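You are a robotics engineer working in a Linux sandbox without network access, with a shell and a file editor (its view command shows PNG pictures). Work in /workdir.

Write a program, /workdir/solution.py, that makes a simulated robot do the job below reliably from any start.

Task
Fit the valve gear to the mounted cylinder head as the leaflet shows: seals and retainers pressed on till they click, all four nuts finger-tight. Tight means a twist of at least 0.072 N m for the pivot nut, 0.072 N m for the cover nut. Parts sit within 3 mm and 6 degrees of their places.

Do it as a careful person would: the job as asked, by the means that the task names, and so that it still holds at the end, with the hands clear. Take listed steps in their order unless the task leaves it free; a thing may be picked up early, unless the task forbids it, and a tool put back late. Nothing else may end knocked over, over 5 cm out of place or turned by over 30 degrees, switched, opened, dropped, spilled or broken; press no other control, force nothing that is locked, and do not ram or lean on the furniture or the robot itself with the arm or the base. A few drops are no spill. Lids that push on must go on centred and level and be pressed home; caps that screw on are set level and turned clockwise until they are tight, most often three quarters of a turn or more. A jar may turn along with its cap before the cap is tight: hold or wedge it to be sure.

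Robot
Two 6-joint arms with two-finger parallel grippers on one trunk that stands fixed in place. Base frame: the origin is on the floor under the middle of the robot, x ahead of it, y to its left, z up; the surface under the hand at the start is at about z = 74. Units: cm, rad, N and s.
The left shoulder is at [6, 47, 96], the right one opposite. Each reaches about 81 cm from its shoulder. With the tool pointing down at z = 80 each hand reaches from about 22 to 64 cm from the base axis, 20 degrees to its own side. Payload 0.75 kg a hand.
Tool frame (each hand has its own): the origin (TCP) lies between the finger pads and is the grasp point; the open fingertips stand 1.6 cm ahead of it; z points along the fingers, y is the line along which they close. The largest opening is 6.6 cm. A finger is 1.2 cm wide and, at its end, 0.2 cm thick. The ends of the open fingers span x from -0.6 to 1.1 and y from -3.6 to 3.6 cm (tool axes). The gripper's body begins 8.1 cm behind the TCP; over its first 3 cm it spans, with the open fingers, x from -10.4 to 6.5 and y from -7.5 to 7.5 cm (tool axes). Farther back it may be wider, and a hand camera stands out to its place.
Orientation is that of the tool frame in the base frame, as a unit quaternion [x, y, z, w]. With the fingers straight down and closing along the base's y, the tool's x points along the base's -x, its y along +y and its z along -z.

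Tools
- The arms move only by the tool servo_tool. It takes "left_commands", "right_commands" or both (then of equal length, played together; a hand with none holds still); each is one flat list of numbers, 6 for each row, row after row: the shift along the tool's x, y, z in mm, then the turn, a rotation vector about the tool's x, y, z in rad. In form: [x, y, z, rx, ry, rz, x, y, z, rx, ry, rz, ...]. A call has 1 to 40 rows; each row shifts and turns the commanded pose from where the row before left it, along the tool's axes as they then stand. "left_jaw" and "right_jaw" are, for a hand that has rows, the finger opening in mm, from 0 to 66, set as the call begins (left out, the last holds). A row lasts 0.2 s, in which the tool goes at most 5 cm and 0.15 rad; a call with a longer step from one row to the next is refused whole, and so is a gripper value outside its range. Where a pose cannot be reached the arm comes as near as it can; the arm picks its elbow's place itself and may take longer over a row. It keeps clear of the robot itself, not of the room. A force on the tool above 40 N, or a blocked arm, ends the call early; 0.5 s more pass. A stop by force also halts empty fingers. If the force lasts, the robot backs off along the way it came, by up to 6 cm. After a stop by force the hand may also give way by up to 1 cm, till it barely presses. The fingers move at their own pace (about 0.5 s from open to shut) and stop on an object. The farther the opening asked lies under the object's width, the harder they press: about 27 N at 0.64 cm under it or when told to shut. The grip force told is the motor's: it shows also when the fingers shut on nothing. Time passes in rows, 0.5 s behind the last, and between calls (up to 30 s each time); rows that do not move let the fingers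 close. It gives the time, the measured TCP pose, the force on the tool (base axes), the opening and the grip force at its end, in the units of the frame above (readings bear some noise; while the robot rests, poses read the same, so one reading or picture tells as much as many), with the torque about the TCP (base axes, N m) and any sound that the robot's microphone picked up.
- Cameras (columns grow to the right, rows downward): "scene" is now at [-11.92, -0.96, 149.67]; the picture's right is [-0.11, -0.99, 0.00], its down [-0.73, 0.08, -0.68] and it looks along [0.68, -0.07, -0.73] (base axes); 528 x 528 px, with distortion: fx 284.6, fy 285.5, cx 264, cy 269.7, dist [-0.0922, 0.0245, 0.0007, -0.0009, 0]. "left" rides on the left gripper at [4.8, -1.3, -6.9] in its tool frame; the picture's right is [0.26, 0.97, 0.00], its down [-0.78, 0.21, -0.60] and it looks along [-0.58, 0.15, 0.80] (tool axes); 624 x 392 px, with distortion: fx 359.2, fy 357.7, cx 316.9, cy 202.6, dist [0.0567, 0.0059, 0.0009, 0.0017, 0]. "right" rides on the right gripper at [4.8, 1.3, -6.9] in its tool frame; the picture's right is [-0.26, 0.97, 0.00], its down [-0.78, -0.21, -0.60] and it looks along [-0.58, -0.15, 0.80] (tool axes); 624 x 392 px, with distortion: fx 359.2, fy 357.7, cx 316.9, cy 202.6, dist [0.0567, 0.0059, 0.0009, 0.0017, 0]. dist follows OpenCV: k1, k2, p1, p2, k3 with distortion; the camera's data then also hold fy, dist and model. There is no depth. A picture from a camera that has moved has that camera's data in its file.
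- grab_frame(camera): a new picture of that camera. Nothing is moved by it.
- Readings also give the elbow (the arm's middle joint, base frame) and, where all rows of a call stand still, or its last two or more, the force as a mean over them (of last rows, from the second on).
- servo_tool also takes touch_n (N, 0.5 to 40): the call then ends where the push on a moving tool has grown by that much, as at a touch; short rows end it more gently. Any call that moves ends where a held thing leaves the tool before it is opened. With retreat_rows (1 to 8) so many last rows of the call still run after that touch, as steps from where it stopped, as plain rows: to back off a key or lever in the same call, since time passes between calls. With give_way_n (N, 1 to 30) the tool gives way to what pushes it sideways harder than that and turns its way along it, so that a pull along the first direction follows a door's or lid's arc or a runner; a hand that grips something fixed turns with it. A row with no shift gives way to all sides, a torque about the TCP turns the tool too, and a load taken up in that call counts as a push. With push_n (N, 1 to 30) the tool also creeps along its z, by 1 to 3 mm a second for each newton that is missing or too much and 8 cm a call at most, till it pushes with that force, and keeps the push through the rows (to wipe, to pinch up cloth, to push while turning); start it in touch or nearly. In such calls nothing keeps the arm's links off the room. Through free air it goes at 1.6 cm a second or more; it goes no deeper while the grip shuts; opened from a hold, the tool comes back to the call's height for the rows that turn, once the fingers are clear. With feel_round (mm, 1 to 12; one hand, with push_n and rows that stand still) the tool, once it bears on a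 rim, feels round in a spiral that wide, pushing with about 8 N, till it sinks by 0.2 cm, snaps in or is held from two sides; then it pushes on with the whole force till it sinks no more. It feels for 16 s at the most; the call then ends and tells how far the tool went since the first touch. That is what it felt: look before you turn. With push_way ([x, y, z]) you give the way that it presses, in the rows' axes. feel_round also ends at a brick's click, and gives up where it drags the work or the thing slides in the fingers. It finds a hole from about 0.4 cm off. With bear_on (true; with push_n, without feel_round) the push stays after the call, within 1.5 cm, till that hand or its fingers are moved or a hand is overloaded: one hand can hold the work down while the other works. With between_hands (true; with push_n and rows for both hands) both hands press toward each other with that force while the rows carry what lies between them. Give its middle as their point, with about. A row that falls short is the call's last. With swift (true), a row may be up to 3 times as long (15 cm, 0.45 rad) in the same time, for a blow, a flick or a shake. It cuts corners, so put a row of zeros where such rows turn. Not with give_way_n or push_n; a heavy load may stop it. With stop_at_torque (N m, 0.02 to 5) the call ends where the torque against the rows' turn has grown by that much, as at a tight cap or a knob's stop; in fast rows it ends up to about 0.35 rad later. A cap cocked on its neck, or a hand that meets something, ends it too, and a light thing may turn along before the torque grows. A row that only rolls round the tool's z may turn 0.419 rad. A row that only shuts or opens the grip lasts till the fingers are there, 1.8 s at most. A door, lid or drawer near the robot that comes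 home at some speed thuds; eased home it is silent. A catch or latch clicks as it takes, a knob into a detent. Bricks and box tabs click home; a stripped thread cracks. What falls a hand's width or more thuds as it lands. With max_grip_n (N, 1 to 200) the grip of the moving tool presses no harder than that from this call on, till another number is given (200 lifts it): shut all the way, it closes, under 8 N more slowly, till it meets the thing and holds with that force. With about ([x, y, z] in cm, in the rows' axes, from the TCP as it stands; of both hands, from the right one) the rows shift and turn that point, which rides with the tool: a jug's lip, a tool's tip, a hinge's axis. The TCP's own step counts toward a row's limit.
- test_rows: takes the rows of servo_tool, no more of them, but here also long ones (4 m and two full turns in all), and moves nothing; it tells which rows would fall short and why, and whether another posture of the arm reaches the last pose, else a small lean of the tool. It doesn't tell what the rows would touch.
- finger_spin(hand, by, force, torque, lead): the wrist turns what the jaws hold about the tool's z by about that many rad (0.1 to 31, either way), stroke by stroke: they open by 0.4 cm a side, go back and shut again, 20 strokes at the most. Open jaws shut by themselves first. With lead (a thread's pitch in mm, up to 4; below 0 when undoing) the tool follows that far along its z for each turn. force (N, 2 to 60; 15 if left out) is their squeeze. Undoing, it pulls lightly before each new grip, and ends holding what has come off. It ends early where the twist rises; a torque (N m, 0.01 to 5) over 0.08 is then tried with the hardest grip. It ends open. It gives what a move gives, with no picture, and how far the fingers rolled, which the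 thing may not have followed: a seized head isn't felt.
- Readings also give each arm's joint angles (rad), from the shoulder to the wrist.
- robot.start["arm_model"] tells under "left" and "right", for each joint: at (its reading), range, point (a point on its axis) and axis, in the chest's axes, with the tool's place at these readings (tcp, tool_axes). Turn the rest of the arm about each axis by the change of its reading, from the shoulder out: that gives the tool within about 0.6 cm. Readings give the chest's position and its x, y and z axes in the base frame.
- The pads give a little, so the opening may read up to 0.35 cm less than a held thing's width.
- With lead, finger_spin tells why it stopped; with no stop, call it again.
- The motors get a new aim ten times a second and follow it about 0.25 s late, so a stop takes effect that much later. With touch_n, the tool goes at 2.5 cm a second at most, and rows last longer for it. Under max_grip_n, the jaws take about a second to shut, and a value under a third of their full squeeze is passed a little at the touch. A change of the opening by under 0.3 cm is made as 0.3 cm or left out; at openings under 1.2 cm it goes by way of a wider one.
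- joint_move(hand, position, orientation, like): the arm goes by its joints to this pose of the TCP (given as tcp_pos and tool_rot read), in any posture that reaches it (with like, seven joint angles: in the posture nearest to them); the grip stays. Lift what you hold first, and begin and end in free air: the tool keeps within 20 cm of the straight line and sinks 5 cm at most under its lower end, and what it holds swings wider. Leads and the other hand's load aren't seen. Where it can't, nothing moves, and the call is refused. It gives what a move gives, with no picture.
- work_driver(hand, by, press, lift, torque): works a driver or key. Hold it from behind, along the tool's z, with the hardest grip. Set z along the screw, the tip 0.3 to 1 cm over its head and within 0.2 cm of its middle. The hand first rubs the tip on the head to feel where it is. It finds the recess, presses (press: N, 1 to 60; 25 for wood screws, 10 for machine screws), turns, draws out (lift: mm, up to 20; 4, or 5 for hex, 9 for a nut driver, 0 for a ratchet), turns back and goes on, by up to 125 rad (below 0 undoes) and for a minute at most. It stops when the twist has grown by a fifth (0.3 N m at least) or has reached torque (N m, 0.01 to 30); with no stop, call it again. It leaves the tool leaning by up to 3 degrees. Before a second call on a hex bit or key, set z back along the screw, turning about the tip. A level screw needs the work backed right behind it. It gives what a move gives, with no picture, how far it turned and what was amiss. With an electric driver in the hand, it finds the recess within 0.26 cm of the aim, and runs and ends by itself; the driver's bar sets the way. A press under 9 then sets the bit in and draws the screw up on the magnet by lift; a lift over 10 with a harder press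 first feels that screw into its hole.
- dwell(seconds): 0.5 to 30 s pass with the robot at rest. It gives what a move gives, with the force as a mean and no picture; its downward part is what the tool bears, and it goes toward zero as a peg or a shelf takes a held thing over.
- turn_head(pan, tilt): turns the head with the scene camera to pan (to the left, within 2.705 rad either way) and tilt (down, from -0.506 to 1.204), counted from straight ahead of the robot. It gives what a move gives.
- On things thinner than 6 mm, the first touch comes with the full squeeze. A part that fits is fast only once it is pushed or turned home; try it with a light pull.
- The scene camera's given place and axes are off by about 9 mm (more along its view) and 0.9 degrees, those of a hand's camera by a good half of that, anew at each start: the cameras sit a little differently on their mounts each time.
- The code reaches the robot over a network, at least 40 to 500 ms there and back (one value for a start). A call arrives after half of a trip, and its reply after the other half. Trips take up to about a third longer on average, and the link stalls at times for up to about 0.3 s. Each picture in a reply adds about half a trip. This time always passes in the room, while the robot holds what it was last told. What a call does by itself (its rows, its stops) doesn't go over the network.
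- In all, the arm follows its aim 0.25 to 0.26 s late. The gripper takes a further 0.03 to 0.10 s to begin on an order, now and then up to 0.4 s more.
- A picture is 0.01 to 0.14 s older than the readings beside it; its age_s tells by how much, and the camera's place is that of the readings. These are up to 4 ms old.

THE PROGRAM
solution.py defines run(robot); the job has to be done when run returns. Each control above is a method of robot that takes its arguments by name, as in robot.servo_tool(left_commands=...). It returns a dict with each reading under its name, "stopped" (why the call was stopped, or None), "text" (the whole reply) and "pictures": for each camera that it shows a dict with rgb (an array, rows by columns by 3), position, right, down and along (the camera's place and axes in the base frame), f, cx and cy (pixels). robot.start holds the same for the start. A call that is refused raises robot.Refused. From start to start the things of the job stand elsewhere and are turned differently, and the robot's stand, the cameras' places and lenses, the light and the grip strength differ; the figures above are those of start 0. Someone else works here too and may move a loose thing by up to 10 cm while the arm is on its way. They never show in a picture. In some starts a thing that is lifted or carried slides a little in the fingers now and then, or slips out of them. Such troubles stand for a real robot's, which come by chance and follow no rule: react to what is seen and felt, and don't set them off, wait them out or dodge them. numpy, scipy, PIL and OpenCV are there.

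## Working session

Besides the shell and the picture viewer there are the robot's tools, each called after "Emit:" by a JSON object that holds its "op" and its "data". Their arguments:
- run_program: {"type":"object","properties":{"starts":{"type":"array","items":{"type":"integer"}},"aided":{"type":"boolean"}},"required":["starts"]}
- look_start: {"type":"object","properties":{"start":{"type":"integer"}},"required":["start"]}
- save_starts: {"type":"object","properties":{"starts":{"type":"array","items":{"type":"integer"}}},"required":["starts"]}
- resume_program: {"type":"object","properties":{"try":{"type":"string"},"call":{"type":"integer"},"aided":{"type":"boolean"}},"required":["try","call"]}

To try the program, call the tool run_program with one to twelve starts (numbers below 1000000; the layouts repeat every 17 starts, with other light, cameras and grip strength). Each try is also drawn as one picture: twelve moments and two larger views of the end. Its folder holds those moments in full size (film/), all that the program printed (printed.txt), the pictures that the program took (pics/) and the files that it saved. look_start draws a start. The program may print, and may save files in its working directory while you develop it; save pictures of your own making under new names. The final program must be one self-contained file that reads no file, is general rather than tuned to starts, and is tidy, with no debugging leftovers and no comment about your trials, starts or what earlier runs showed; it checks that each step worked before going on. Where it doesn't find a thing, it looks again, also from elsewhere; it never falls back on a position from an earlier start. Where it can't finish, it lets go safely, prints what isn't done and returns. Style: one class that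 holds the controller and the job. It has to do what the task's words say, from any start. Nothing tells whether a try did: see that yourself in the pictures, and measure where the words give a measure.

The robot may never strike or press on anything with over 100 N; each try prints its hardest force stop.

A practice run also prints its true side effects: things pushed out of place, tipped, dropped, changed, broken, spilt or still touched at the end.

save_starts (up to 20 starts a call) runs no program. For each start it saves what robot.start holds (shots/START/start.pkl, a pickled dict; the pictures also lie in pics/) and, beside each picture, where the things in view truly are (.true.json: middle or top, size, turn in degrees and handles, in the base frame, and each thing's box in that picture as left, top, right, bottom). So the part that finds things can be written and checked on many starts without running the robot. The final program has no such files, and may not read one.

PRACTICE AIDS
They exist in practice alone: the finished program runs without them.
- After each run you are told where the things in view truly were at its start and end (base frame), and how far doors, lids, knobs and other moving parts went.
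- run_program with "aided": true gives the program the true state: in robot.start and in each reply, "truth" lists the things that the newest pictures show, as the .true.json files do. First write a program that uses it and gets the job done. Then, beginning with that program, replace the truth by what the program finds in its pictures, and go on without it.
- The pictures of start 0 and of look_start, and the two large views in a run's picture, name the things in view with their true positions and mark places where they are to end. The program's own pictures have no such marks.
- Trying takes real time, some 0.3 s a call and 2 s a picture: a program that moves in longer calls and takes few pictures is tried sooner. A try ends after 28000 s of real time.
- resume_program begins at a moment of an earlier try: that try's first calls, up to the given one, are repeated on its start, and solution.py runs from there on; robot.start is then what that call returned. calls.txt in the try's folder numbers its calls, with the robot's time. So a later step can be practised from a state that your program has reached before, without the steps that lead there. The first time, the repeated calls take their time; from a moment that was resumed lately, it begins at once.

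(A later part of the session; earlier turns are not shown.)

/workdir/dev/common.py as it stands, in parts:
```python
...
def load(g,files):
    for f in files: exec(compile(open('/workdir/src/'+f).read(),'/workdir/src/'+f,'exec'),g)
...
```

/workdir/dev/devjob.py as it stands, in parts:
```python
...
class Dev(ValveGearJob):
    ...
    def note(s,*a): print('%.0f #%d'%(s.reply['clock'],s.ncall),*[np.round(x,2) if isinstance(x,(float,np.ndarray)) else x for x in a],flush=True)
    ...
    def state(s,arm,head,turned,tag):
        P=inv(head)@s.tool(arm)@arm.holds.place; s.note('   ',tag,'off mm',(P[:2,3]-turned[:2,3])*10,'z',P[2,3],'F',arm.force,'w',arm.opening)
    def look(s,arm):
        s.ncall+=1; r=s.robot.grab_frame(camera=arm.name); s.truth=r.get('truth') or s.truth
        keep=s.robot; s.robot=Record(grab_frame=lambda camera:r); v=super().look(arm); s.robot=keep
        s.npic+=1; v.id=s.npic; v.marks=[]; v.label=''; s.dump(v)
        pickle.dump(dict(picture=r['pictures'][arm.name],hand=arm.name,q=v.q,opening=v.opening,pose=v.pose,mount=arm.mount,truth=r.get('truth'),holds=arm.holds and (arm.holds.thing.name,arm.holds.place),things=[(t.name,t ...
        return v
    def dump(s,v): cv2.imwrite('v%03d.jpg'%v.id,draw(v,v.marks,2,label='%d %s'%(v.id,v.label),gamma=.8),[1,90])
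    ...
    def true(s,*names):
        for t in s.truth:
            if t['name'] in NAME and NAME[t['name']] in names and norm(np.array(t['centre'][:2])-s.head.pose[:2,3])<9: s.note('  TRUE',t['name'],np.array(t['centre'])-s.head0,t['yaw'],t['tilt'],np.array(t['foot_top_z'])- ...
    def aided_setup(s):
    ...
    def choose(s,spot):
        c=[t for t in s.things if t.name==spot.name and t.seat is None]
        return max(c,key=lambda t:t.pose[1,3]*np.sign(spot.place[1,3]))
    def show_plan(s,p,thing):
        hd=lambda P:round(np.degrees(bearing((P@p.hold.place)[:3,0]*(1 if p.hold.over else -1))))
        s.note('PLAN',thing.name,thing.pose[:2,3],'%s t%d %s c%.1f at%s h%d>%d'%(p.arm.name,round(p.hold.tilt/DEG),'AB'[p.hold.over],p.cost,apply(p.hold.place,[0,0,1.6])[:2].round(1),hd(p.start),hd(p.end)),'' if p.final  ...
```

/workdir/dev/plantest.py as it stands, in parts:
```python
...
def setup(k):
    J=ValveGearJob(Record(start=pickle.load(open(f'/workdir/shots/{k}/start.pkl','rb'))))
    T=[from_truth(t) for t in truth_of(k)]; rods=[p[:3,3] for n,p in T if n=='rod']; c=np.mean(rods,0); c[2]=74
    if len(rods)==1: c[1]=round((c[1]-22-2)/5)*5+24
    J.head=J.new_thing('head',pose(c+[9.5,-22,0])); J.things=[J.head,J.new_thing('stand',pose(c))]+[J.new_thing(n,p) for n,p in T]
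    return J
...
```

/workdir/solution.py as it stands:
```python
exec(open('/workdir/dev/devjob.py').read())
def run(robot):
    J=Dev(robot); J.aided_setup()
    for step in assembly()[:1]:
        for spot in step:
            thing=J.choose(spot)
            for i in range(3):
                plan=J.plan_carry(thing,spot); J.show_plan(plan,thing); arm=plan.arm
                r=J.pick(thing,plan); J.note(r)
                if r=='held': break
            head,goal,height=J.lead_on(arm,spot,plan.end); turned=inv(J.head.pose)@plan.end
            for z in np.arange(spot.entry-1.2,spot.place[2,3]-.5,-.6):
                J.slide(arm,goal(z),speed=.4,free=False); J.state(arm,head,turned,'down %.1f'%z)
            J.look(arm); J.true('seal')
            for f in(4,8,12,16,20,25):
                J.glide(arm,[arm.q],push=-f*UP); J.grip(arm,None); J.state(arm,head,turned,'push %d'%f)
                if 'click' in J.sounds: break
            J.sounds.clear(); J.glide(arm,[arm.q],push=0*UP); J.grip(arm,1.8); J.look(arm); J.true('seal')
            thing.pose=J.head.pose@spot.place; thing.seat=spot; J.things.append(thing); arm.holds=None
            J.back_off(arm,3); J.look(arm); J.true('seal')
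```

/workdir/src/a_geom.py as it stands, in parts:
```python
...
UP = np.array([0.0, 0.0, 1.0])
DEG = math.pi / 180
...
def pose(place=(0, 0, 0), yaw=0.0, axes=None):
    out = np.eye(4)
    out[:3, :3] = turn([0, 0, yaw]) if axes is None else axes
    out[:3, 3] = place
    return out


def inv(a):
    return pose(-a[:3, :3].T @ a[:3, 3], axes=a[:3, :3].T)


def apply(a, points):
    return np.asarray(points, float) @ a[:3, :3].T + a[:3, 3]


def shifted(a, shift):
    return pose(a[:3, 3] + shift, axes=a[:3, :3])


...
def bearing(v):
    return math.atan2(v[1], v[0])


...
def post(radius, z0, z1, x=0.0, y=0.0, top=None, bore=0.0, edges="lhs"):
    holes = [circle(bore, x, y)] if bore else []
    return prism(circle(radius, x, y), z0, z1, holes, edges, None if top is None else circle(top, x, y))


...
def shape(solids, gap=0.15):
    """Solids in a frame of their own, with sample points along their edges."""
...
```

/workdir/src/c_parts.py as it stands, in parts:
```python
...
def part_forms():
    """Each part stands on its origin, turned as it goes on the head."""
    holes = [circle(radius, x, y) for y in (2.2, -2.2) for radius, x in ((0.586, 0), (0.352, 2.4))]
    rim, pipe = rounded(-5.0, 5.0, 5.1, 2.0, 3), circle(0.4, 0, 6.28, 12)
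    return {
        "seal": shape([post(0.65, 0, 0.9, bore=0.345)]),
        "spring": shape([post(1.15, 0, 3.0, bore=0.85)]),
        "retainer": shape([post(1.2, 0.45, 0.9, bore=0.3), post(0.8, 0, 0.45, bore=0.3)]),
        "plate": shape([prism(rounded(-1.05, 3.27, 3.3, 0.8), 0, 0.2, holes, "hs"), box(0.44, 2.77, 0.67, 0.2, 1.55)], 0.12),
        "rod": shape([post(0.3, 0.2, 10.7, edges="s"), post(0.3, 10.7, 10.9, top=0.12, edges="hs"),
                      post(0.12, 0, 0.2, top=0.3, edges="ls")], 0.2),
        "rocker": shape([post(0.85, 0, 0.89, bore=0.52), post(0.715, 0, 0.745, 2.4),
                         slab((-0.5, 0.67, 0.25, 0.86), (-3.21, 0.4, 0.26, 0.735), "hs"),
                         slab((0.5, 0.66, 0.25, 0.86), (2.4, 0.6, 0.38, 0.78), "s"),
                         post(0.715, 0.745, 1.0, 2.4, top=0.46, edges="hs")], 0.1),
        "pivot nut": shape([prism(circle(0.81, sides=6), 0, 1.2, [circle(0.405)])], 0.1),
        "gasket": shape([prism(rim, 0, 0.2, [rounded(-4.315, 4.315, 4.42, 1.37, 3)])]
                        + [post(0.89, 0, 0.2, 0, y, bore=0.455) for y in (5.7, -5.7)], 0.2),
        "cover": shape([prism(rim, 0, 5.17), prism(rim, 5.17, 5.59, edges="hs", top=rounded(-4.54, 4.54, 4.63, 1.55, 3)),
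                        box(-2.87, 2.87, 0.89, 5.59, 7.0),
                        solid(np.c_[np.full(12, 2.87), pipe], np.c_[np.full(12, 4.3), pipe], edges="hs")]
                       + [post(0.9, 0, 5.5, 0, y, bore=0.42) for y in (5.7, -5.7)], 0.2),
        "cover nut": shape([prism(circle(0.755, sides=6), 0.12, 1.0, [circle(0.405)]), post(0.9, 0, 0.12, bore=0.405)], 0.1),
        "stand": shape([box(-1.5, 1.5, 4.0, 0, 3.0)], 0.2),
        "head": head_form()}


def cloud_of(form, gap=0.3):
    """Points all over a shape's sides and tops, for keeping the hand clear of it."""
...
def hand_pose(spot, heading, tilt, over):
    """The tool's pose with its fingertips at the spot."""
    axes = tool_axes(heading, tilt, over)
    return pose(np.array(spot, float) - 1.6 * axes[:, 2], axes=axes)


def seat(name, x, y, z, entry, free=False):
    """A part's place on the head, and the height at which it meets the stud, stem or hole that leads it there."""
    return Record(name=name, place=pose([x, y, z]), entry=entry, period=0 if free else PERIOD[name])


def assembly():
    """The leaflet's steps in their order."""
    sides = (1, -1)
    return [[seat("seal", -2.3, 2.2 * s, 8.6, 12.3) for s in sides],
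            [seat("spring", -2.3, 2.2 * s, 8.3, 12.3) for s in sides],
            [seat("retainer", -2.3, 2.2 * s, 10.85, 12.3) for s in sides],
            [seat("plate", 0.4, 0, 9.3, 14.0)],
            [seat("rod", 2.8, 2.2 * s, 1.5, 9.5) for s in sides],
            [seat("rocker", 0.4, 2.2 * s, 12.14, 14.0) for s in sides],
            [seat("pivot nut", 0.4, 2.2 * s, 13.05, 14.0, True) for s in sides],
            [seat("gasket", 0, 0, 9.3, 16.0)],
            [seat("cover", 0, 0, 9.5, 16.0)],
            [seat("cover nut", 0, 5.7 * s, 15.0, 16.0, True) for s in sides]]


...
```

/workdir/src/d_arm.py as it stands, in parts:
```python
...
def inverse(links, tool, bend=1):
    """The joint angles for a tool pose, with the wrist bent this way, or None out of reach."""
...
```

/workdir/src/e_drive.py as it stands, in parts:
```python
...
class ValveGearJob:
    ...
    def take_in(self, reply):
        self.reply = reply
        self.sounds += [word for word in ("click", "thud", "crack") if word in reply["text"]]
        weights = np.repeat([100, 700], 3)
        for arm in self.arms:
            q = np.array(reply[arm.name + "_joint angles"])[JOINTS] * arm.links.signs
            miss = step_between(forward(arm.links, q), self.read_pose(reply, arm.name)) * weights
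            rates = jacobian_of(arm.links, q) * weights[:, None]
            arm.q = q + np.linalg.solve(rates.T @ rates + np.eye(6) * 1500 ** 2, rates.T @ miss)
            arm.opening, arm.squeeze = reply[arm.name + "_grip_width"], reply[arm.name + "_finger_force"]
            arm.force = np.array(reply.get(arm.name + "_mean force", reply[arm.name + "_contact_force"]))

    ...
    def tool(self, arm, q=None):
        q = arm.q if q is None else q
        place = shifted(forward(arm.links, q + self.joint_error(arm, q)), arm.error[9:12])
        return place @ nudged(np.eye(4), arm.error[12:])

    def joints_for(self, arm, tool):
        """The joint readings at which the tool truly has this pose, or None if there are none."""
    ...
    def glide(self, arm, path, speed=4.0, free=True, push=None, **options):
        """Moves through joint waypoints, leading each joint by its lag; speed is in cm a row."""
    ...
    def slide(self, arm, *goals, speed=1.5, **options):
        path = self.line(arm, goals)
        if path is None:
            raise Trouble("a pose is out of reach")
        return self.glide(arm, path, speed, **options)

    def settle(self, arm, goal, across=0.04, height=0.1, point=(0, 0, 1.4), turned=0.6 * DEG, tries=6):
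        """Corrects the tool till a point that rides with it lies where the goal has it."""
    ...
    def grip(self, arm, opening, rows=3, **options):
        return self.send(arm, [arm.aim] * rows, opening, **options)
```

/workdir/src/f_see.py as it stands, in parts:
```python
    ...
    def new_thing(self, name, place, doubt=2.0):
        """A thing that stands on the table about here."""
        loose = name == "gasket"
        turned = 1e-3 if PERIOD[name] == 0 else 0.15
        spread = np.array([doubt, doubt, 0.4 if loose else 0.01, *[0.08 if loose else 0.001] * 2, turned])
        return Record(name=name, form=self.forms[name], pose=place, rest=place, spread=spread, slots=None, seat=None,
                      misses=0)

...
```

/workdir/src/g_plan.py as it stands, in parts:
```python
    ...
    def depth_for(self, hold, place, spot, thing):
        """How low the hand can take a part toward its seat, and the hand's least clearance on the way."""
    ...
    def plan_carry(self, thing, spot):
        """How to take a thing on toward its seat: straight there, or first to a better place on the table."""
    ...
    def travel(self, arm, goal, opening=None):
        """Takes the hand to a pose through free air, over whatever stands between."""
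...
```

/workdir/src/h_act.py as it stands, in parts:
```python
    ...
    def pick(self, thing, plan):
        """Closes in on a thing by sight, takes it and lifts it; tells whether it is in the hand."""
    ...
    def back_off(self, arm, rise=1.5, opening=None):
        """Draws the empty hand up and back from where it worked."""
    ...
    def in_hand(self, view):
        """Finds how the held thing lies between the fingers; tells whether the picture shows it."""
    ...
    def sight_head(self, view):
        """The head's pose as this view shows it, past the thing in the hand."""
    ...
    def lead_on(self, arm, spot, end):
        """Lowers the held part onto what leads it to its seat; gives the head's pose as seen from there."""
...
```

```bash
cd /workdir && ls runs/008_start0 | head -80 | tr '\n' ' '; echo; head -30 runs/008_start0/calls.txt | cut -c1-200; tail -3 runs/008_start0/calls.txt | cut -c1-200; python - <<'E'
import pickle
d=pickle.load(open('runs/008_start0/v013.pkl','rb'))
for t in d['truth']: print(t)
E
```

```text
calls.txt film film.png pics printed.txt solution.py v001.jpg v001.pkl v002.jpg v002.pkl v003.jpg v003.pkl v004.jpg v004.pkl v005.jpg v005.pkl v006.jpg v006.pkl v007.jpg v007.pkl v008.jpg v008.pkl v009.jpg v009.pkl v010.jpg v010.pkl v011.jpg v011.pkl v012.jpg v012.pkl v013.jpg v013.pkl v014.jpg v014.pkl v015.jpg v015.pkl v016.jpg v016.pkl v017.jpg v017.pkl v018.jpg v018.pkl v019.jpg v019.pkl v020.jpg v020.pkl v021.jpg v021.pkl v022.jpg v022.pkl v023.jpg v023.pkl v024.jpg v024.pkl 
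1 1.3 s joint_move
2 2.4 s joint_move
3 5.6 s servo_tool
4 8.1 s servo_tool
5 11.4 s servo_tool
6 11.7 s grab_frame
7 17.1 s servo_tool
8 17.4 s grab_frame
9 26.5 s servo_tool
10 26.8 s grab_frame
11 32.5 s servo_tool
12 32.8 s grab_frame
13 39.9 s servo_tool
14 43.0 s servo_tool
15 43.3 s grab_frame
16 48.6 s servo_tool
17 48.9 s grab_frame
18 57.8 s servo_tool
19 58.1 s grab_frame
20 63.8 s servo_tool
21 64.1 s grab_frame
22 72.4 s servo_tool
23 75.5 s servo_tool
24 75.8 s grab_frame
25 79.2 s servo_tool
26 79.5 s grab_frame
27 81.8 s servo_tool
28 82.1 s grab_frame
29 83.6 s servo_tool
30 84.7 s servo_tool
111 201.2 s grab_frame
112 203.9 s servo_tool
113 204.2 s grab_frame
{'name': 'valve spring', 'centre': [29.8, 29.0, 75.5], 'size': [2.3, 2.3, 3.0], 'yaw': 35.0, 'tilt': 0, 'foot_top_z': [74.0, 77.0]}
{'name': 'push rod', 'centre': [35.5, 21.0, 79.8], 'size': [0.6, 0.6, 10.9], 'yaw': -90.0, 'tilt': 0, 'foot_top_z': [74.4, 85.3]}
{'name': 'rocker arm', 'centre': [25.1, -30.4, 74.5], 'size': [1.7, 6.3, 1.0], 'yaw': 128.0, 'tilt': 0, 'foot_top_z': [74.0, 75.0]}
{'name': 'valve spring', 'centre': [39.3, -17.7, 75.5], 'size': [2.3, 2.3, 3.0], 'yaw': -2.0, 'tilt': 0, 'foot_top_z': [74.0, 77.0]}
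{'name': 'push rod', 'centre': [35.5, 17.0, 79.8], 'size': [0.6, 0.6, 10.9], 'yaw': -90.0, 'tilt': 0, 'foot_top_z': [74.4, 85.3]}
{'name': 'rocker arm', 'centre': [32.1, -10.5, 74.5], 'size': [1.7, 6.3, 1.0], 'yaw': -69.0, 'tilt': 0, 'foot_top_z': [74.0, 75.0]}
{'name': 'guide plate', 'centre': [32.9, -32.7, 74.8], 'size': [6.6, 4.3, 1.6], 'yaw': 180.0, 'tilt': 0, 'foot_top_z': [74.0, 75.6]}
{'name': 'cork gasket', 'centre': [47.6, -27.0, 74.6], 'size': [13.2, 10.0, 0.2], 'yaw': -92.0, 'tilt': 4, 'foot_top_z': [74.0, 75.2]}
{'name': 'rocker cover', 'centre': [45.8, 18.6, 77.5], 'size': [13.2, 10.0, 7.0], 'yaw': 89.0, 'tilt': 0, 'foot_top_z': [74.0, 81.0]}
{'name': 'stem seal', 'centre': [42.8, -0.7, 87.4], 'size': [1.3, 1.3, 0.9], 'yaw': -179.0, 'tilt': 2, 'foot_top_z': [87.0, 87.9]}
{'name': 'spring retainer', 'centre': [30.5, 2.7, 74.4], 'size': [2.4, 2.4, 0.9], 'yaw': -173.0, 'tilt': 0, 'foot_top_z': [74.0, 74.9]}
{'name': 'spring retainer', 'centre': [24.7, -36.7, 74.4], 'size': [2.4, 2.4, 0.9], 'yaw': -62.0, 'tilt': 0, 'foot_top_z': [74.0, 74.9]}
{'name': 'pivot nut', 'centre': [51.7, 8.1, 74.6], 'size': [1.4, 1.6, 1.2], 'yaw': 44.0, 'tilt': 0, 'foot_top_z': [74.0, 75.2]}
{'name': 'pivot nut', 'centre': [30.3, 20.6, 74.6], 'size': [1.4, 1.6, 1.2], 'yaw': -176.0, 'tilt': 0, 'foot_top_z': [74.0, 75.2]}
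{'name': 'cover nut', 'centre': [40.4, 7.4, 74.5], 'size': [1.8, 1.8, 1.0], 'yaw': 50.0, 'tilt': 0, 'foot_top_z': [74.0, 75.0]}
{'name': 'valve gear leaflet', 'centre': [71.3, 3.8, 87.3], 'size': [42.0, 19.3, 26.5], 'yaw': -93.0, 'tilt': 0, 'foot_top_z': [74.0, 100.5]}
```

View /workdir/runs/008_start0/v013.jpg

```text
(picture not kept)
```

```bash
cd /workdir && cat > dev/k2.py <<'E'
exec(open('/workdir/dev/plantest.py').read().split("if __name__")[0])
for k in [0,1,2,3,4,5,7,8,9,10,11,14]:
    J=setup(k); out=''
    if k==0: print(J.arms[0].links)
    for (x,y,z) in [(.4,2.2,14.2),(.4,-2.2,14.2),(0,5.7,16.2),(0,-5.7,16.2)]:
        p=apply(J.head.pose,[x,y,z+.55]); best=[]
        for arm in J.arms:
            rad=bearing(p-arm.links.shoulder); r=[]
            for lim in (0.33,0.6):
              for t in range(0,60):
                q=inverse(arm.links,hand_pose(p,rad,t*DEG,0))
                if q is not None and q[2]>lim and q[4]<arm.links.limits[4,1]: break
              r.append(t)
            best.append(r)
        out+=' %s'%min(best)
    print(k,J.head.pose[:2,3],out)
E
python dev/k2.py
```

```text
namespace(shoulder=array([ 6.01, 46.97, 96.  ]), upper=array([ 5.96,  0.  , 30.  ]), fore=29.99858996686344, hand=19.981251212073772, signs=array([-1.,  1.,  1., -1.,  1., -1.]), limits=array([[-3.05,  3.05],
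       [-1.82,  1.22],
       [ 0.03,  3.11],
       [-3.05,  3.05],
       [-1.83,  2.2 ],
       [-3.05,  3.05]]))
0 [45. -3.]  [6, 9] [0, 0] [3, 6] [0, 0]
1 [50. 22.]  [0, 0] [0, 0] [0, 0] [0, 0]
2 [55.  2.]  [18, 21] [25, 28] [13, 15] [19, 22]
3 [55.  7.]  [10, 13] [17, 20] [5, 8] [23, 26]
4 [50.  7.]  [0, 2] [7, 10] [0, 0] [14, 17]
5 [45. -8.]  [0, 0] [0, 0] [3, 6] [0, 0]
7 [50. -8.]  [5, 8] [0, 1] [12, 15] [0, 0]
8 [50.  2.]  [8, 11] [16, 18] [3, 6] [10, 13]
9 [55. -3.]  [24, 27] [16, 19] [21, 24] [11, 14]
10 [55. -8.]  [15, 18] [8, 11] [22, 24] [3, 6]
11 [45.  2.]  [0, 2] [7, 10] [0, 0] [1, 4]
14 [ 50. -18.]  [0, 0] [0, 0] [0, 0] [0, 0]
```

```bash
cd /workdir && sed -i 's/for word in ("click", "thud", "crack")/for word in ("click", "snap", "thud", "crack")/' src/e_drive.py && sed -i 's/seat("seal", -2.3, 2.2 \* s, 8.6, 12.3)/seat("seal", -2.3, 2.2 * s, 8.9, 12.3)/' src/c_parts.py && cat >> dev/devjob.py <<'E'
    def save(s,tag):
        d={k:v for k,v in vars(s).items() if k not in('robot','reply','forms','clouds')}
        pickle.dump(d,open('ck_%s.pkl'%tag,'wb')); s.note('CHECKPOINT',tag,'call',s.ncall)
    @classmethod
    def resume(c,robot,path):
        s=c.__new__(c); s.robot=robot; s.forms=part_forms(); s.clouds={n:cloud_of(f) for n,f in s.forms.items()}
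        vars(s).update(pickle.load(open(glob.glob(path)[0],'rb'))); s.reply=robot.start
        for t in s.things+[a.holds.thing for a in s.arms if a.holds]: t.form=s.forms[t.name]
        for t in s.things:
            if t.seat is not None: t.seat=next(x for st in assembly() for x in st if x.name==t.name and x.place[1,3]*t.seat.place[1,3]>=0)
        return s
E
cat > dev/exp2.py <<'E'
exec(open('/workdir/dev/devjob.py').read())
def set_down(J,arm,plan):
    held=arm.holds; goal=lambda dz:shifted(plan.end,dz*UP)@inv(held.place)
    J.travel(arm,goal(2.0)); J.in_hand(J.look(arm)); J.slide(arm,goal(.4),speed=.6); J.slide(arm,goal(-.1),speed=.25,free=False)
    J.grip(arm,held.hold.width+.9); t=held.thing; arm.holds=None
    J.things.append(J.new_thing(t.name,plan.end,.4)); J.back_off(arm,2)
def run(robot):
    J=Dev(robot); J.aided_setup()
    for n,spot in enumerate([x for st in assembly()[:6] for x in st]):
        J.save('%02d'%n)
        for i in range(6):
            thing=J.choose(spot)
            plan=J.plan_carry(thing,spot); J.show_plan(plan,thing); arm=plan.arm
            r=J.pick(thing,plan); J.note(r)
            if r=='held':
                if plan.final: break
                set_down(J,arm,plan)
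        low=J.depth_for(plan.hold,plan.end,spot,thing)[0]; J.note('low',low)
        head,goal,height=J.lead_on(arm,spot,plan.end); turned=inv(J.head.pose)@plan.end
        J.slide(arm,goal(low+.5),speed=.4,free=False); J.state(arm,head,turned,'down')
        J.slide(arm,goal(low-.1),speed=.3,free=False); J.state(arm,head,turned,'down')
        J.look(arm); J.true(spot.name); J.sounds.clear()
        if spot.name in('seal','retainer'):
            for i,f in enumerate((4,8,12,16,20,24)):
                J.glide(arm,[J.joints_for(arm,goal(min(spot.place[2,3],height()+.1)))],push=-f*UP); J.state(arm,head,turned,'push %d'%f)
                if 'snap' in J.sounds or 'click' in J.sounds: break
            J.look(arm); J.true(spot.name)
            J.glide(arm,[arm.q],push=0*UP)
        J.grip(arm,plan.hold.width+.5)
        thing.pose=J.head.pose@spot.place; thing.seat=spot; J.things.append(thing); arm.holds=None
        J.back_off(arm,3); J.look(arm); J.true(spot.name)
    J.save('end')
E
cp dev/exp2.py solution.py
```

```text
(no output)
```

Emit:
{"op": "run_program", "data": {"starts": [0], "aided": true}}

```text
start 0: the program crashed; ended at 452 s after 261 calls; force stops 0; side effects: none; picture: runs/009_start0/film.png
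truly, at the start (base frame, cm): valve spring middle [29.8, 29.0, 75.5], turned 35.0 degrees; push rod middle [35.5, 21.0, 79.8], turned -90.0 degrees; rocker arm middle [25.1, -30.4, 74.5], turned 128.0 degrees; valve spring middle [39.3, -17.7, 75.5], turned -2.0 degrees; push rod middle [35.5, 17.0, 79.8], turned -90.0 degrees; rocker arm middle [32.1, -10.5, 74.5], turned -69.0 degrees; guide plate middle [32.9, -32.7, 74.8], turned 180.0 degrees; cork gasket middle [47.6, -27.0, 74.6], turned -92.0 degrees; rocker cover middle [45.6, 18.8, 77.5], turned 89.0 degrees; stem seal middle [36.9, 26.8, 74.4], turned 13.0 degrees; spring retainer middle [30.5, 2.7, 74.4], turned -173.0 degrees; spring retainer middle [24.7, -36.7, 74.4], turned -62.0 degrees; pivot nut middle [51.7, 8.1, 74.6], turned 44.0 degrees; pivot nut middle [30.3, 20.6, 74.6], turned -176.0 degrees; cover nut middle [55.9, -16.1, 74.5], turned -88.0 degrees; cover nut middle [40.4, 7.4, 74.5], turned 50.0 degrees
truly, at the end (base frame, cm): valve spring middle [42.8, -0.8, 83.9], turned -145.0 degrees; push rod middle [35.5, 21.0, 79.8], turned -90.0 degrees; rocker arm middle [25.1, -30.4, 74.5], turned 128.0 degrees; valve spring middle [42.8, -5.2, 83.9], turned 158.0 degrees; push rod middle [35.5, 17.0, 79.8], turned -90.0 degrees; rocker arm middle [32.1, -10.5, 74.5], turned -69.0 degrees; guide plate middle [46.9, -3.0, 86.1], turned -90.0 degrees; cork gasket middle [47.6, -27.0, 74.6], turned -92.0 degrees; rocker cover middle [45.7, 18.7, 77.5], turned 89.0 degrees; spring retainer middle [42.8, -0.8, 85.7], turned 76.0 degrees; spring retainer middle [42.8, -5.2, 85.6], turned 120.0 degrees; pivot nut middle [51.7, 8.1, 74.6], turned 44.0 degrees; pivot nut middle [30.3, 20.6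, 74.6], turned -176.0 degrees; cover nut middle [55.9, -16.1, 74.5], turned -88.0 degrees; cover nut middle [40.4, 7.4, 74.5], turned 50.0 degrees; thrust washer middle [40.5, 40.0, 74.9], turned -90.0 degrees
.8 mm [-0.  -0.3  1. ] deg [-0.1  0.1 -0.2]
398 #228 gripped plate 1.33 27.1
400 #229 held
400 #229 low 9.3
405 #231   v58 plate score 0.76 len 184 sur 1.3 mm [0.4 0.  0.9] deg [-0.5  0.1  0.3]
405 #231   v58 head score 0.73 len 467 sur 0.9 mm [0.3 0.8 0.5] deg [-0.1 -0.1 -0.1]
408 #233   v59 plate score 0.78 len 182 sur 0.2 mm [-0. -0. -0.] deg [-0.1  0.   0.1]
408 #233   v59 head score 0.73 len 484 sur 0.6 mm [0.  0.3 0.1] deg [-0.2 -0.1 -0.1]
418 #241     touch off mm [-1.13  0.15] z 13.94 F [-5.2 -7.1  0.1] w 1.33
419 #242     enter off mm [-1.31 -0.9 ] z 12.92 F [3.7 4.4 2.5] w 1.33
422 #243     down off mm [4.49 1.66] z 10.7 F [ 2.3  3.4 12.2] w 1.33
424 #244     down off mm [4.98 1.91] z 10.57 F [ 5.2  4.8 20.1] w 1.33
424 #245   TRUE guide plate [ 1.8  0.  12.1] -90.0 24 [10.5 13.8]
429 #248   TRUE guide plate [ 1.9  0.  12.1] -90.0 27 [10.4 13.8]
429 #248 CHECKPOINT 07 call 248
429 #248 PLAN rod [35.5 21. ] left t25 B c1.8 at[0. 0.] h130>-80 
439 #251   v62 rod score 0.30 len 26 sur 1.6 mm [-14.8   5.3   0.3] deg [-0.3 -0.3  0. ]
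439 #251 missing
439 #251 PLAN rod [35.5 21. ] left t25 B c1.8 at[0. 0.] h130>-80 
442 #253   v63 rod score 0.35 len 25 sur 1.6 mm [-14.6   4.2   0.4] deg [-0.5  0.2  0. ]
442 #253 missing
442 #253 PLAN rod [35.5 21. ] left t25 B c1.8 at[0. 0.] h130>-80 
444 #255   v64 rod score 0.29 len 26 sur 1.7 mm [-13.7   6.5   0. ] deg [ 0.4 -0.8  0.1]
444 #255 missing
444 #255 PLAN rod [35.5 21. ] left t25 B c1.8 at[0. 0.] h130>-80 
447 #257   v65 rod score 0.36 len 27 sur 1.7 mm [-16.    5.4   0.1] deg [ 0.1 -0.5  0.1]
447 #257 missing
447 #257 PLAN rod [35.5 21. ] left t25 B c1.8 at[0. 0.] h130>-80 
449 #259   v66 rod score 0.29 len 27 sur 1.7 mm [-16.3   4.4   0.5] deg [-0.4 -0.2  0.1]
449 #259 missing
449 #259 PLAN rod [35.5 21. ] left t25 B c1.8 at[0. 0.] h130>-80 
452 #261   v67 rod score 0.28 len 24 sur 1.6 mm [-14.9   3.    0.4] deg [-0.6  0.1  0. ]
452 #261 missing
452 #261 low 2.62
Traceback (most recent call last):
  File "solution.py", line 19, in run
    head,goal,height=J.lead_on(arm,spot,plan.end); turned=inv(J.head.pose)@plan.end
                     ~~~~~~~~~^^^^^^^^^^^^^^^^^^^
  File "job", line 652, in lead_on
  File "job", line 647, in goal
AttributeError: 'NoneType' object has no attribute 'place'
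```

```bash
cd /workdir && grep -v ' head score' runs/009_start0/printed.txt | sed -n '3,175p' | cut -c1-130
```

```text
64 #21 ['head', 'stand', 'spring', 'rod', 'rocker', 'spring', 'rod', 'rocker', 'plate', 'gasket', 'cover', 'seal', 'retainer', 're
64 #21 CHECKPOINT 00 call 21
64 #21 PLAN seal [36.9 26.8] left t15 B c0.9 at[0. 0.] h-177>0 
75 #24   v9 seal score 0.91 len 41 sur 1.3 mm [-8.6  2.1 -0.9] deg [ 4.6  0.8 -0. ]
75 #24 moved
75 #24 PLAN seal [36.04 27.  ] left t15 B c0.9 at[0. 0.] h-167>0 
79 #26   v10 seal score 0.91 len 40 sur 2.3 mm [ 1.4 -0.9 -1.7] deg [ 4.5 -0.9  0.3]
81 #28   v11 seal score 0.87 len 48 sur 1.1 mm [ 0.5 -0.4 -0.6] deg [ 2.3 -1.4  0.4]
91 #36 gripped seal 1.17 26.8
93 #37 held
93 #37 low 8.9
101 #39   v12 seal score 0.80 len 39 sur 1.5 mm [ 0.  -0.1 -0.2] deg [-0.2  1.6 -0. ]
102 #41   v13 seal score 0.82 len 39 sur 0.5 mm [-0.1 -0.  -0. ] deg [-0.1  0.5  0. ]
112 #49     touch off mm [-0.08  0.41] z 11.91 F [ 5.  -8.1  0.6] w 1.17
113 #50     enter off mm [-0.01 -0.18] z 11.93 F [-0.5  0.6 -3.1] w 1.17
115 #51     down off mm [ 0.36 -0.62] z 10.67 F [-3.4  1.7 19.8] w 1.21
118 #52     down off mm [0.08 0.28] z 9.97 F [-7.1  6.8 13.3] w 1.21
118 #53   TRUE stem seal [-2.2  2.2 10.7] 178.0 5 [10.2 11.2]
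119 #54   !! servo_tool ['heard: snap']
119 #54     push 4 off mm [-0.36  0.65] z 8.57 F [-7.4 10.5  6.4] w 1.17
119 #55   TRUE stem seal [-2.2  2.2  9.4] 176.0 0 [8.9 9.8]
125 #59   TRUE stem seal [-2.2  2.2  9.4] 176.0 0 [8.9 9.8]
125 #59 CHECKPOINT 01 call 59
125 #59 PLAN seal [24.3 15.7] left t20 B c0.9 at[0. 0.] h124>-40 
134 #61   v17 seal score 0.87 len 40 sur 1.2 mm [-9.   1.5 -2.5] deg [ 3.1 -0.2  0.2]
134 #61 moved
134 #61 PLAN seal [23.39 15.83] left t20 B c0.9 at[0. 0.] h114>-40 
137 #63   v18 seal score 0.83 len 42 sur 1.1 mm [ 0.3  0.  -0.9] deg [ 3.8 -3.4  0. ]
140 #65   v19 seal score 0.84 len 48 sur 0.7 mm [ 0.2  0.1 -0.6] deg [-0.8 -2.1  0.2]
145 #68 gripped seal 1.17 27.5
146 #69 held
146 #69 low 8.9
153 #71   v20 seal score 0.79 len 40 sur 1.7 mm [ 0.7 -0.5 -0.7] deg [ 0.7  1.2 -0. ]
155 #73   v21 seal score 0.82 len 39 sur 0.7 mm [-0.  0.  0.] deg [0.1 0.5 0. ]
162 #79     touch off mm [-0.55  1.04] z 11.98 F [ 0.9 -1.5  2.1] w 1.17
164 #80     enter off mm [-0.42  0.68] z 11.56 F [ 1.6 -0.5  3.3] w 1.17
166 #81     down off mm [0.12 0.97] z 9.24 F [1.1 0.7 3.2] w 1.17
167 #82     down off mm [0.37 0.35] z 8.93 F [-0.1  1.3  7.4] w 1.17
167 #83   TRUE stem seal [-2.2 -2.2  9.5] -159.0 2 [ 9. 10.]
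168 #84     push 4 off mm [0.48 0.2 ] z 8.9 F [-3.6  6.4 11.4] w 1.17
170 #85     push 8 off mm [0.51 0.16] z 8.89 F [-3.2  5.9 14.7] w 1.17
171 #86   !! servo_tool ['heard: snap']
171 #86     push 12 off mm [0.08 0.74] z 8.82 F [ 12.  -20.2   7.9] w 1.17
171 #87   TRUE stem seal [-2.2 -2.2  9.4] -159.0 1 [8.9 9.8]
176 #91   TRUE stem seal [-2.2  2.2  9.4] 176.0 0 [8.9 9.8]
176 #91   TRUE stem seal [-2.2 -2.2  9.4] -159.0 0 [8.9 9.8]
176 #91 CHECKPOINT 02 call 91
176 #91 PLAN spring [29.8 29. ] left t20 B c0.6 at[0. 0.] h155>-10 
184 #93   v25 spring score 0.77 len 93 sur 1.4 mm [-10.    1.7  -3.4] deg [0.4 0.4 0.1]
184 #93 moved
184 #93 PLAN spring [28.8  29.15] left t20 B c0.6 at[0. 0.] h165>-10 
187 #95   v26 spring score 0.77 len 92 sur 1.0 mm [ 0.3  0.1 -3.1] deg [ 0.3 -0.1  0.1]
190 #97   v27 spring score 0.68 len 121 sur 1.7 mm [ 0.8  0.7 -2.8] deg [ 0.6 -0.5 -0.3]
198 #103 gripped spring 2.18 26.9
200 #104 held
200 #104 low 8.3
207 #106   v28 spring score 0.68 len 108 sur 3.0 mm [-0.2 -0.8 -2.4] deg [-1.3  0.4  0.2]
209 #108   v29 spring score 0.69 len 107 sur 0.7 mm [-0.  -0.1 -0.4] deg [-0.  -0.2  0.3]
218 #116     touch off mm [0.55 0.67] z 12.15 F [-1.5  3.5  1. ] w 2.18
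220 #117     enter off mm [-0.31  0.47] z 11.49 F [ 1.  -1.2  2.4] w 2.18
222 #118     down off mm [0.76 0.3 ] z 8.74 F [ 0.  -1.   2.6] w 2.18
224 #119     down off mm [-0.19 -0.59] z 8.4 F [  5.6 -10.5  -1.3] w 2.18
224 #120   TRUE valve spring [-2.3  2.1 10.4] -139.0 1 [ 8.8 11.9]
228 #123   TRUE valve spring [-2.2  2.2  9.9] -142.0 0 [ 8.4 11.4]
228 #123 CHECKPOINT 03 call 123
228 #123 PLAN spring [ 39.3 -17.7] right t15 B c0.6 at[0. 0.] h-152>10 
239 #126   v32 spring score 0.69 len 95 sur 1.3 mm [-8.7  2.  -3.2] deg [-0.8 -0.6  0.2]
239 #126 moved
239 #126 PLAN spring [ 38.38 -17.51] right t15 B c0.6 at[0. 0.] h-152>10 
242 #128   v33 spring score 0.73 len 89 sur 1.9 mm [ 1.2  0.7 -4.7] deg [-0.5 -0.6 -0.1]
244 #130   v34 spring score 0.70 len 122 sur 1.8 mm [ 1.2  0.7 -2.5] deg [ 0.3 -0.9  0.3]
255 #138 gripped spring 2.18 27.0
256 #139 held
256 #139 low 8.3
264 #141   v35 spring score 0.72 len 116 sur 1.5 mm [-0.9  0.1 -0.9] deg [ 0.5  2.  -0.1]
266 #143   v36 spring score 0.73 len 115 sur 0.2 mm [-0.   0.  -0.1] deg [ 0.1 -0.   0. ]
271 #147     touch off mm [-0.44 -0.47] z 12.1 F [1.4 2.  3.1] w 2.18
272 #148     enter off mm [-1.38 -1.13] z 11.69 F [-0.2 -0.3  2.1] w 2.18
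275 #149     down off mm [-0.88 -0.26] z 8.73 F [1.1 1.6 3. ] w 2.18
276 #150     down off mm [-0.49 -0.02] z 8.43 F [-1.7 -0.6  6.5] w 2.18
276 #151   TRUE valve spring [-2.2  2.2  9.9] -142.0 0 [ 8.4 11.4]
276 #151   TRUE valve spring [-2.  -2.1 10.3] 159.0 2 [ 8.7 11.8]
281 #154   TRUE valve spring [-2.2  2.2  9.9] -142.0 0 [ 8.4 11.4]
281 #154   TRUE valve spring [-2.2 -2.2  9.9] 158.0 0 [ 8.4 11.4]
281 #154 CHECKPOINT 04 call 154
281 #154 PLAN retainer [30.5  2.7] left t20 B c0.6 at[0. 0.] h77>-20 
293 #157   v39 retainer score 0.81 len 78 sur 2.0 mm [-11.4   1.   -6.2] deg [-1.9 -1.5 -0.3]
293 #157 moved
293 #157 PLAN retainer [29.3  2.8] left t20 B c0.6 at[0. 0.] h97>-20 
296 #159   v40 retainer score 0.80 len 77 sur 2.6 mm [ 1.8 -0.5 -6.6] deg [-0.6 -3.1 -0.5]
299 #161   v41 retainer score 0.70 len 103 sur 1.6 mm [ 0.2 -0.4 -3.4] deg [-0.7  0.  -0.2]
304 #164 gripped retainer 2.26 26.5
306 #165 held
306 #165 low 10.85
312 #167   v42 retainer score 0.72 len 87 sur 1.9 mm [ 0.1 -0.1 -1.8] deg [-0.3  0.5 -0. ]
313 #169   v43 retainer score 0.76 len 86 sur 0.5 mm [-0.1 -0.  -0.2] deg [-0.2  0.4  0.1]
318 #173     touch off mm [-0.23  0.4 ] z 11.88 F [-3.1  5.5 -0.2] w 2.26
319 #174     enter off mm [ 0.43 -0.26] z 11.8 F [ 3.9 -8.3 -1.2] w 2.26
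321 #175     down off mm [ 0.93 -0.54] z 11.76 F [-3.4  3.5  8. ] w 2.26
322 #176     down off mm [ 2.02 -1.25] z 11.65 F [-3.6  4.3 15.2] w 2.26
322 #177   TRUE spring retainer [-2.2  2.2 12.4] 70.0 11 [11.7 13. ]
324 #178     push 4 off mm [ 2.43 -1.23] z 11.53 F [-2.7  0.6 17.6] w 2.3
325 #179     push 8 off mm [ 2.55 -1.11] z 11.45 F [-0.9  0.2 18.5] w 2.3
326 #180     push 12 off mm [ 2.16 -1.12] z 11.19 F [ 4.2 -4.2 20.7] w 2.3
327 #181     push 16 off mm [-1.68  1.47] z 9.5 F [ 0.2  1.9 14.2] w 2.18
328 #182     push 20 off mm [-1.43  1.48] z 9.49 F [  6.4 -11.6  17.3] w 2.18
329 #183     push 24 off mm [-4.94  3.09] z 7.99 F [ 2.8 -6.5 21.6] w 2.22
329 #184   TRUE spring retainer [-2.2  2.2 11.7] 76.0 0 [11.2 12.1]
335 #188   TRUE spring retainer [-2.2  2.2 11.7] 76.0 0 [11.2 12.1]
335 #188 CHECKPOINT 05 call 188
335 #188 PLAN retainer [ 24.7 -36.7] right t20 B c0.6 at[0. 0.] h-162>20 
345 #191   v47 retainer score 0.82 len 81 sur 1.7 mm [-12.5   1.5  -0.5] deg [-2.6  2.5  0.3]
345 #191 moved
345 #191 PLAN retainer [ 23.48 -36.54] right t20 B c0.6 at[0. 0.] h-162>20 
347 #193   v48 retainer score 0.85 len 77 sur 1.3 mm [ 0.5 -0.7 -0.6] deg [-2.4 -0.9 -0.1]
350 #195   v49 retainer score 0.68 len 102 sur 1.7 mm [ 0.6 -0.4 -2.6] deg [-0.6 -2.4  0. ]
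357 #200 gripped retainer 2.26 26.9
359 #201 held
359 #201 low 10.85
366 #203   v50 retainer score 0.80 len 90 sur 1.8 mm [1.  0.5 0.8] deg [0.  1.2 0. ]
368 #205   v51 retainer score 0.78 len 90 sur 0.3 mm [-0.  -0.  -0.1] deg [ 0.2  0.2 -0. ]
371 #207     touch off mm [ 0.16 -0.7 ] z 12.12 F [-5.5 -7.2 -0.1] w 2.26
372 #208     enter off mm [ 0.15 -0.15] z 11.73 F [0.5 1.2 4.4] w 2.26
373 #209     down off mm [0.4  0.09] z 11.37 F [1.2 2.  3.2] w 2.26
375 #210     down off mm [0.87 0.13] z 11.03 F [-0.4  0.7  7.8] w 2.26
375 #211   TRUE spring retainer [-2.2  2.2 11.7] 76.0 0 [11.2 12.1]
375 #211   TRUE spring retainer [-2.2 -2.2 11.7] 119.0 1 [11.2 12.2]
376 #212     push 4 off mm [0.92 0.09] z 11.01 F [-5.4 -8.1  7.5] w 2.26
377 #213     push 8 off mm [0.95 0.3 ] z 10.98 F [ 1.2  0.8 17.2] w 2.26
378 #214   !! servo_tool ['heard: snap']
378 #214     push 12 off mm [ 0.79 -0.05] z 10.75 F [ 4.5  8.2 19.4] w 2.26
378 #215   TRUE spring retainer [-2.2  2.2 11.7] 76.0 0 [11.2 12.1]
378 #215   TRUE spring retainer [-2.2 -2.2 11.6] 120.0 0 [11.1 12. ]
384 #219   TRUE spring retainer [-2.2  2.2 11.7] 76.0 0 [11.2 12.1]
384 #219   TRUE spring retainer [-2.2 -2.2 11.6] 120.0 0 [11.1 12. ]
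384 #219 CHECKPOINT 06 call 219
384 #219 PLAN plate [ 32.9  -31.59] right t10 B c1.5 at[2.2 0. ] h-90>0 
389 #221   v55 plate score 0.90 len 210 sur 1.4 mm [-12.    1.4   1.3] deg [-0.4  0.4 -0.4]
389 #221 moved
389 #221 PLAN plate [ 31.69 -31.43] right t10 B c1.5 at[2.2 0. ] h-90>0 
391 #223   v56 plate score 0.90 len 215 sur 0.9 mm [ 0.5 -0.4  0.5] deg [-0.5  0.2 -0.1]
394 #225   v57 plate score 0.79 len 244 sur 0.8 mm [-0.  -0.3  1. ] deg [-0.1  0.1 -0.2]
398 #228 gripped plate 1.33 27.1
400 #229 held
400 #229 low 9.3
405 #231   v58 plate score 0.76 len 184 sur 1.3 mm [0.4 0.  0.9] deg [-0.5  0.1  0.3]
408 #233   v59 plate score 0.78 len 182 sur 0.2 mm [-0. -0. -0.] deg [-0.1  0.   0.1]
418 #241     touch off mm [-1.13  0.15] z 13.94 F [-5.2 -7.1  0.1] w 1.33
419 #242     enter off mm [-1.31 -0.9 ] z 12.92 F [3.7 4.4 2.5] w 1.33
422 #243     down off mm [4.49 1.66] z 10.7 F [ 2.3  3.4 12.2] w 1.33
424 #244     down off mm [4.98 1.91] z 10.57 F [ 5.2  4.8 20.1] w 1.33
424 #245   TRUE guide plate [ 1.8  0.  12.1] -90.0 24 [10.5 13.8]
429 #248   TRUE guide plate [ 1.9  0.  12.1] -90.0 27 [10.4 13.8]
429 #248 CHECKPOINT 07 call 248
429 #248 PLAN rod [35.5 21. ] left t25 B c1.8 at[0. 0.] h130>-80 
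439 #251   v62 rod score 0.30 len 26 sur 1.6 mm [-14.8   5.3   0.3] deg [-0.3 -0.3  0. ]
439 #251 missing
439 #251 PLAN rod [35.5 21. ] left t25 B c1.8 at[0. 0.] h130>-80 
442 #253   v63 rod score 0.35 len 25 sur 1.6 mm [-14.6   4.2   0.4] deg [-0.5  0.2  0. ]
442 #253 missing
442 #253 PLAN rod [35.5 21. ] left t25 B c1.8 at[0. 0.] h130>-80 
444 #255   v64 rod score 0.29 len 26 sur 1.7 mm [-13.7   6.5   0. ] deg [ 0.4 -0.8  0.1]
444 #255 missing
444 #255 PLAN rod [35.5 21. ] left t25 B c1.8 at[0. 0.] h130>-80 
447 #257   v65 rod score 0.36 len 27 sur 1.7 mm [-16.    5.4   0.1] deg [ 0.1 -0.5  0.1]
447 #257 missing
447 #257 PLAN rod [35.5 21. ] left t25 B c1.8 at[0. 0.] h130>-80 
449 #259   v66 rod score 0.29 len 27 sur 1.7 mm [-16.3   4.4   0.5] deg [-0.4 -0.2  0.1]
449 #259 missing
449 #259 PLAN rod [35.5 21. ] left t25 B c1.8 at[0. 0.] h130>-80 
452 #261   v67 rod score 0.28 len 24 sur 1.6 mm [-14.9   3.    0.4] deg [-0.6  0.1  0. ]
452 #261 missing
452 #261 low 2.62
```

```bash
cd /workdir/runs/009_start0 && python - <<'E'
import cv2,numpy as np
ims=[cv2.resize(cv2.imread('v%03d.jpg'%i),None,fx=.62,fy=.62,interpolation=cv2.INTER_AREA) for i in (43,59,61,62)]
cv2.imwrite('/workdir/dev/a.png',np.vstack([np.hstack(ims[:2]),np.hstack(ims[2:])]))
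E
```

```text
(no output)
```

View /workdir/dev/a.png

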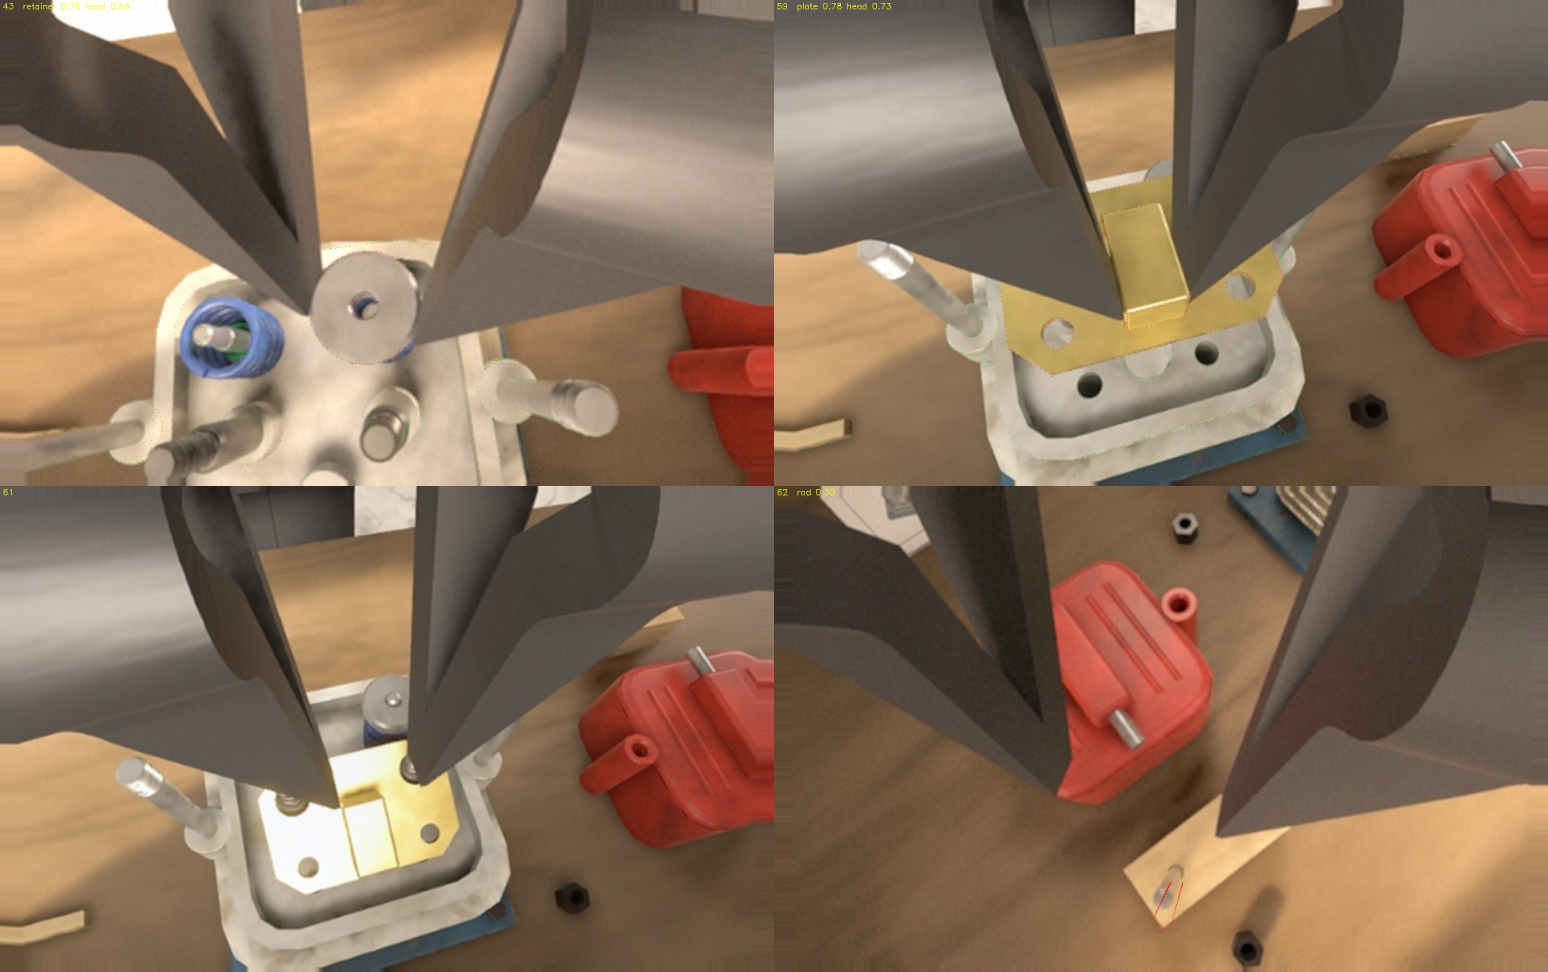

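```bash
cd /workdir && python - <<'E'
import re
p='src/c_parts.py'; s=open(p).read()
s=s.replace('''shape([post(0.65, 0, 0.9, bore=0.345)])''','''shape([post(0.645, 0, 0.9, bore=0.345)])''')
s=s.replace('''shape([post(1.15, 0, 3.0, bore=0.85)])''','''shape([post(1.125, 0, 3.0, bore=0.85)])''')
s=s.replace('''post(1.2, 0.45, 0.9, bore=0.3)''','''post(1.18, 0.45, 0.9, bore=0.3)''')
s=s.replace('''shape([post(0.3, 0.2, 10.7, edges="s"), post(0.3, 10.7, 10.9, top=0.12, edges="hs"),
                      post(0.12, 0, 0.2, top=0.3, edges="ls")], 0.2)''','''shape([post(0.3, 0.15, 10.75)], 0.2)''')
s=s.replace('seat("spring", -2.3, 2.2 * s, 8.3','seat("spring", -2.3, 2.2 * s, 8.4').replace('2.2 * s, 10.85','2.2 * s, 11.1')
open(p,'w').write(s)
E
cat > dev/exp3.py <<'E'
exec(open('/workdir/dev/devjob.py').read())
def run(robot):
    J=Dev.resume(robot,'/workdir/runs/009*/ck_06.pkl'); spot=assembly()[6][0]
    old=J.holds_of; J.holds_of=lambda n:[h for h in old(n) if not h.over and h.tilt>17*DEG]
    for i in range(6):
        thing=[t for t in J.things if t.name=='pivot nut'][1]
        plan=J.plan_carry(thing,spot); J.show_plan(plan,thing); arm=plan.arm
        r=J.pick(thing,plan); J.note(r)
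        if r=='held': break
    axis=apply(J.head.pose,spot.place[:3,3]); rad=bearing(axis-arm.links.shoulder)
    hd=bearing(-plan.hold.place[:3,0]); end=pose(axis,rad+35*DEG-hd); held=arm.holds
    head=J.head.pose; turned=inv(head)@end
    goal=lambda z,a=0:head@shifted(turned,[0,0,z-turned[2,3]])@pose(yaw=a)@inv(held.place)
    J.travel(arm,goal(15.3))
    for z in (14.7,14.3):
        v=J.look(arm); J.in_hand(v); head=J.sight_head(v); J.slide(arm,goal(z),speed=.6)
    J.settle(arm,goal(14.2),across=.04,height=.12,point=held.place[:3,3]); J.look(arm); J.true('pivot nut')
    for z in np.arange(14.0,12.5,-.2):
        J.slide(arm,goal(z),speed=.3,free=False); J.state(arm,head,turned,'z %.1f'%z); J.look(arm); J.true('pivot nut')
        if arm.force[2]>6: break
    J.save('on')
    z=(inv(head)@J.tool(arm)@held.place)[2,3]
    for k in range(14):
        for a in(-30,-60):
            J.slide(arm,goal(z-.1,a*DEG),speed=2.5,free=False); J.state(arm,head,turned,'turn %d'%a)
        J.grip(arm,2.4); J.look(arm); J.true('pivot nut')
        z=[t for t in J.truth if t['name']=='pivot nut' and abs(t['centre'][1]-axis[1])<2][0]['foot_top_z'][0]-74
        J.slide(arm,goal(z),speed=4); J.settle(arm,goal(z),across=.08); J.grip(arm,0,5,max_grip_n=15); J.state(arm,head,turned,'regrip')
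    J.save('end')
E
cp dev/exp3.py solution.py
```

```text
(no output)
```

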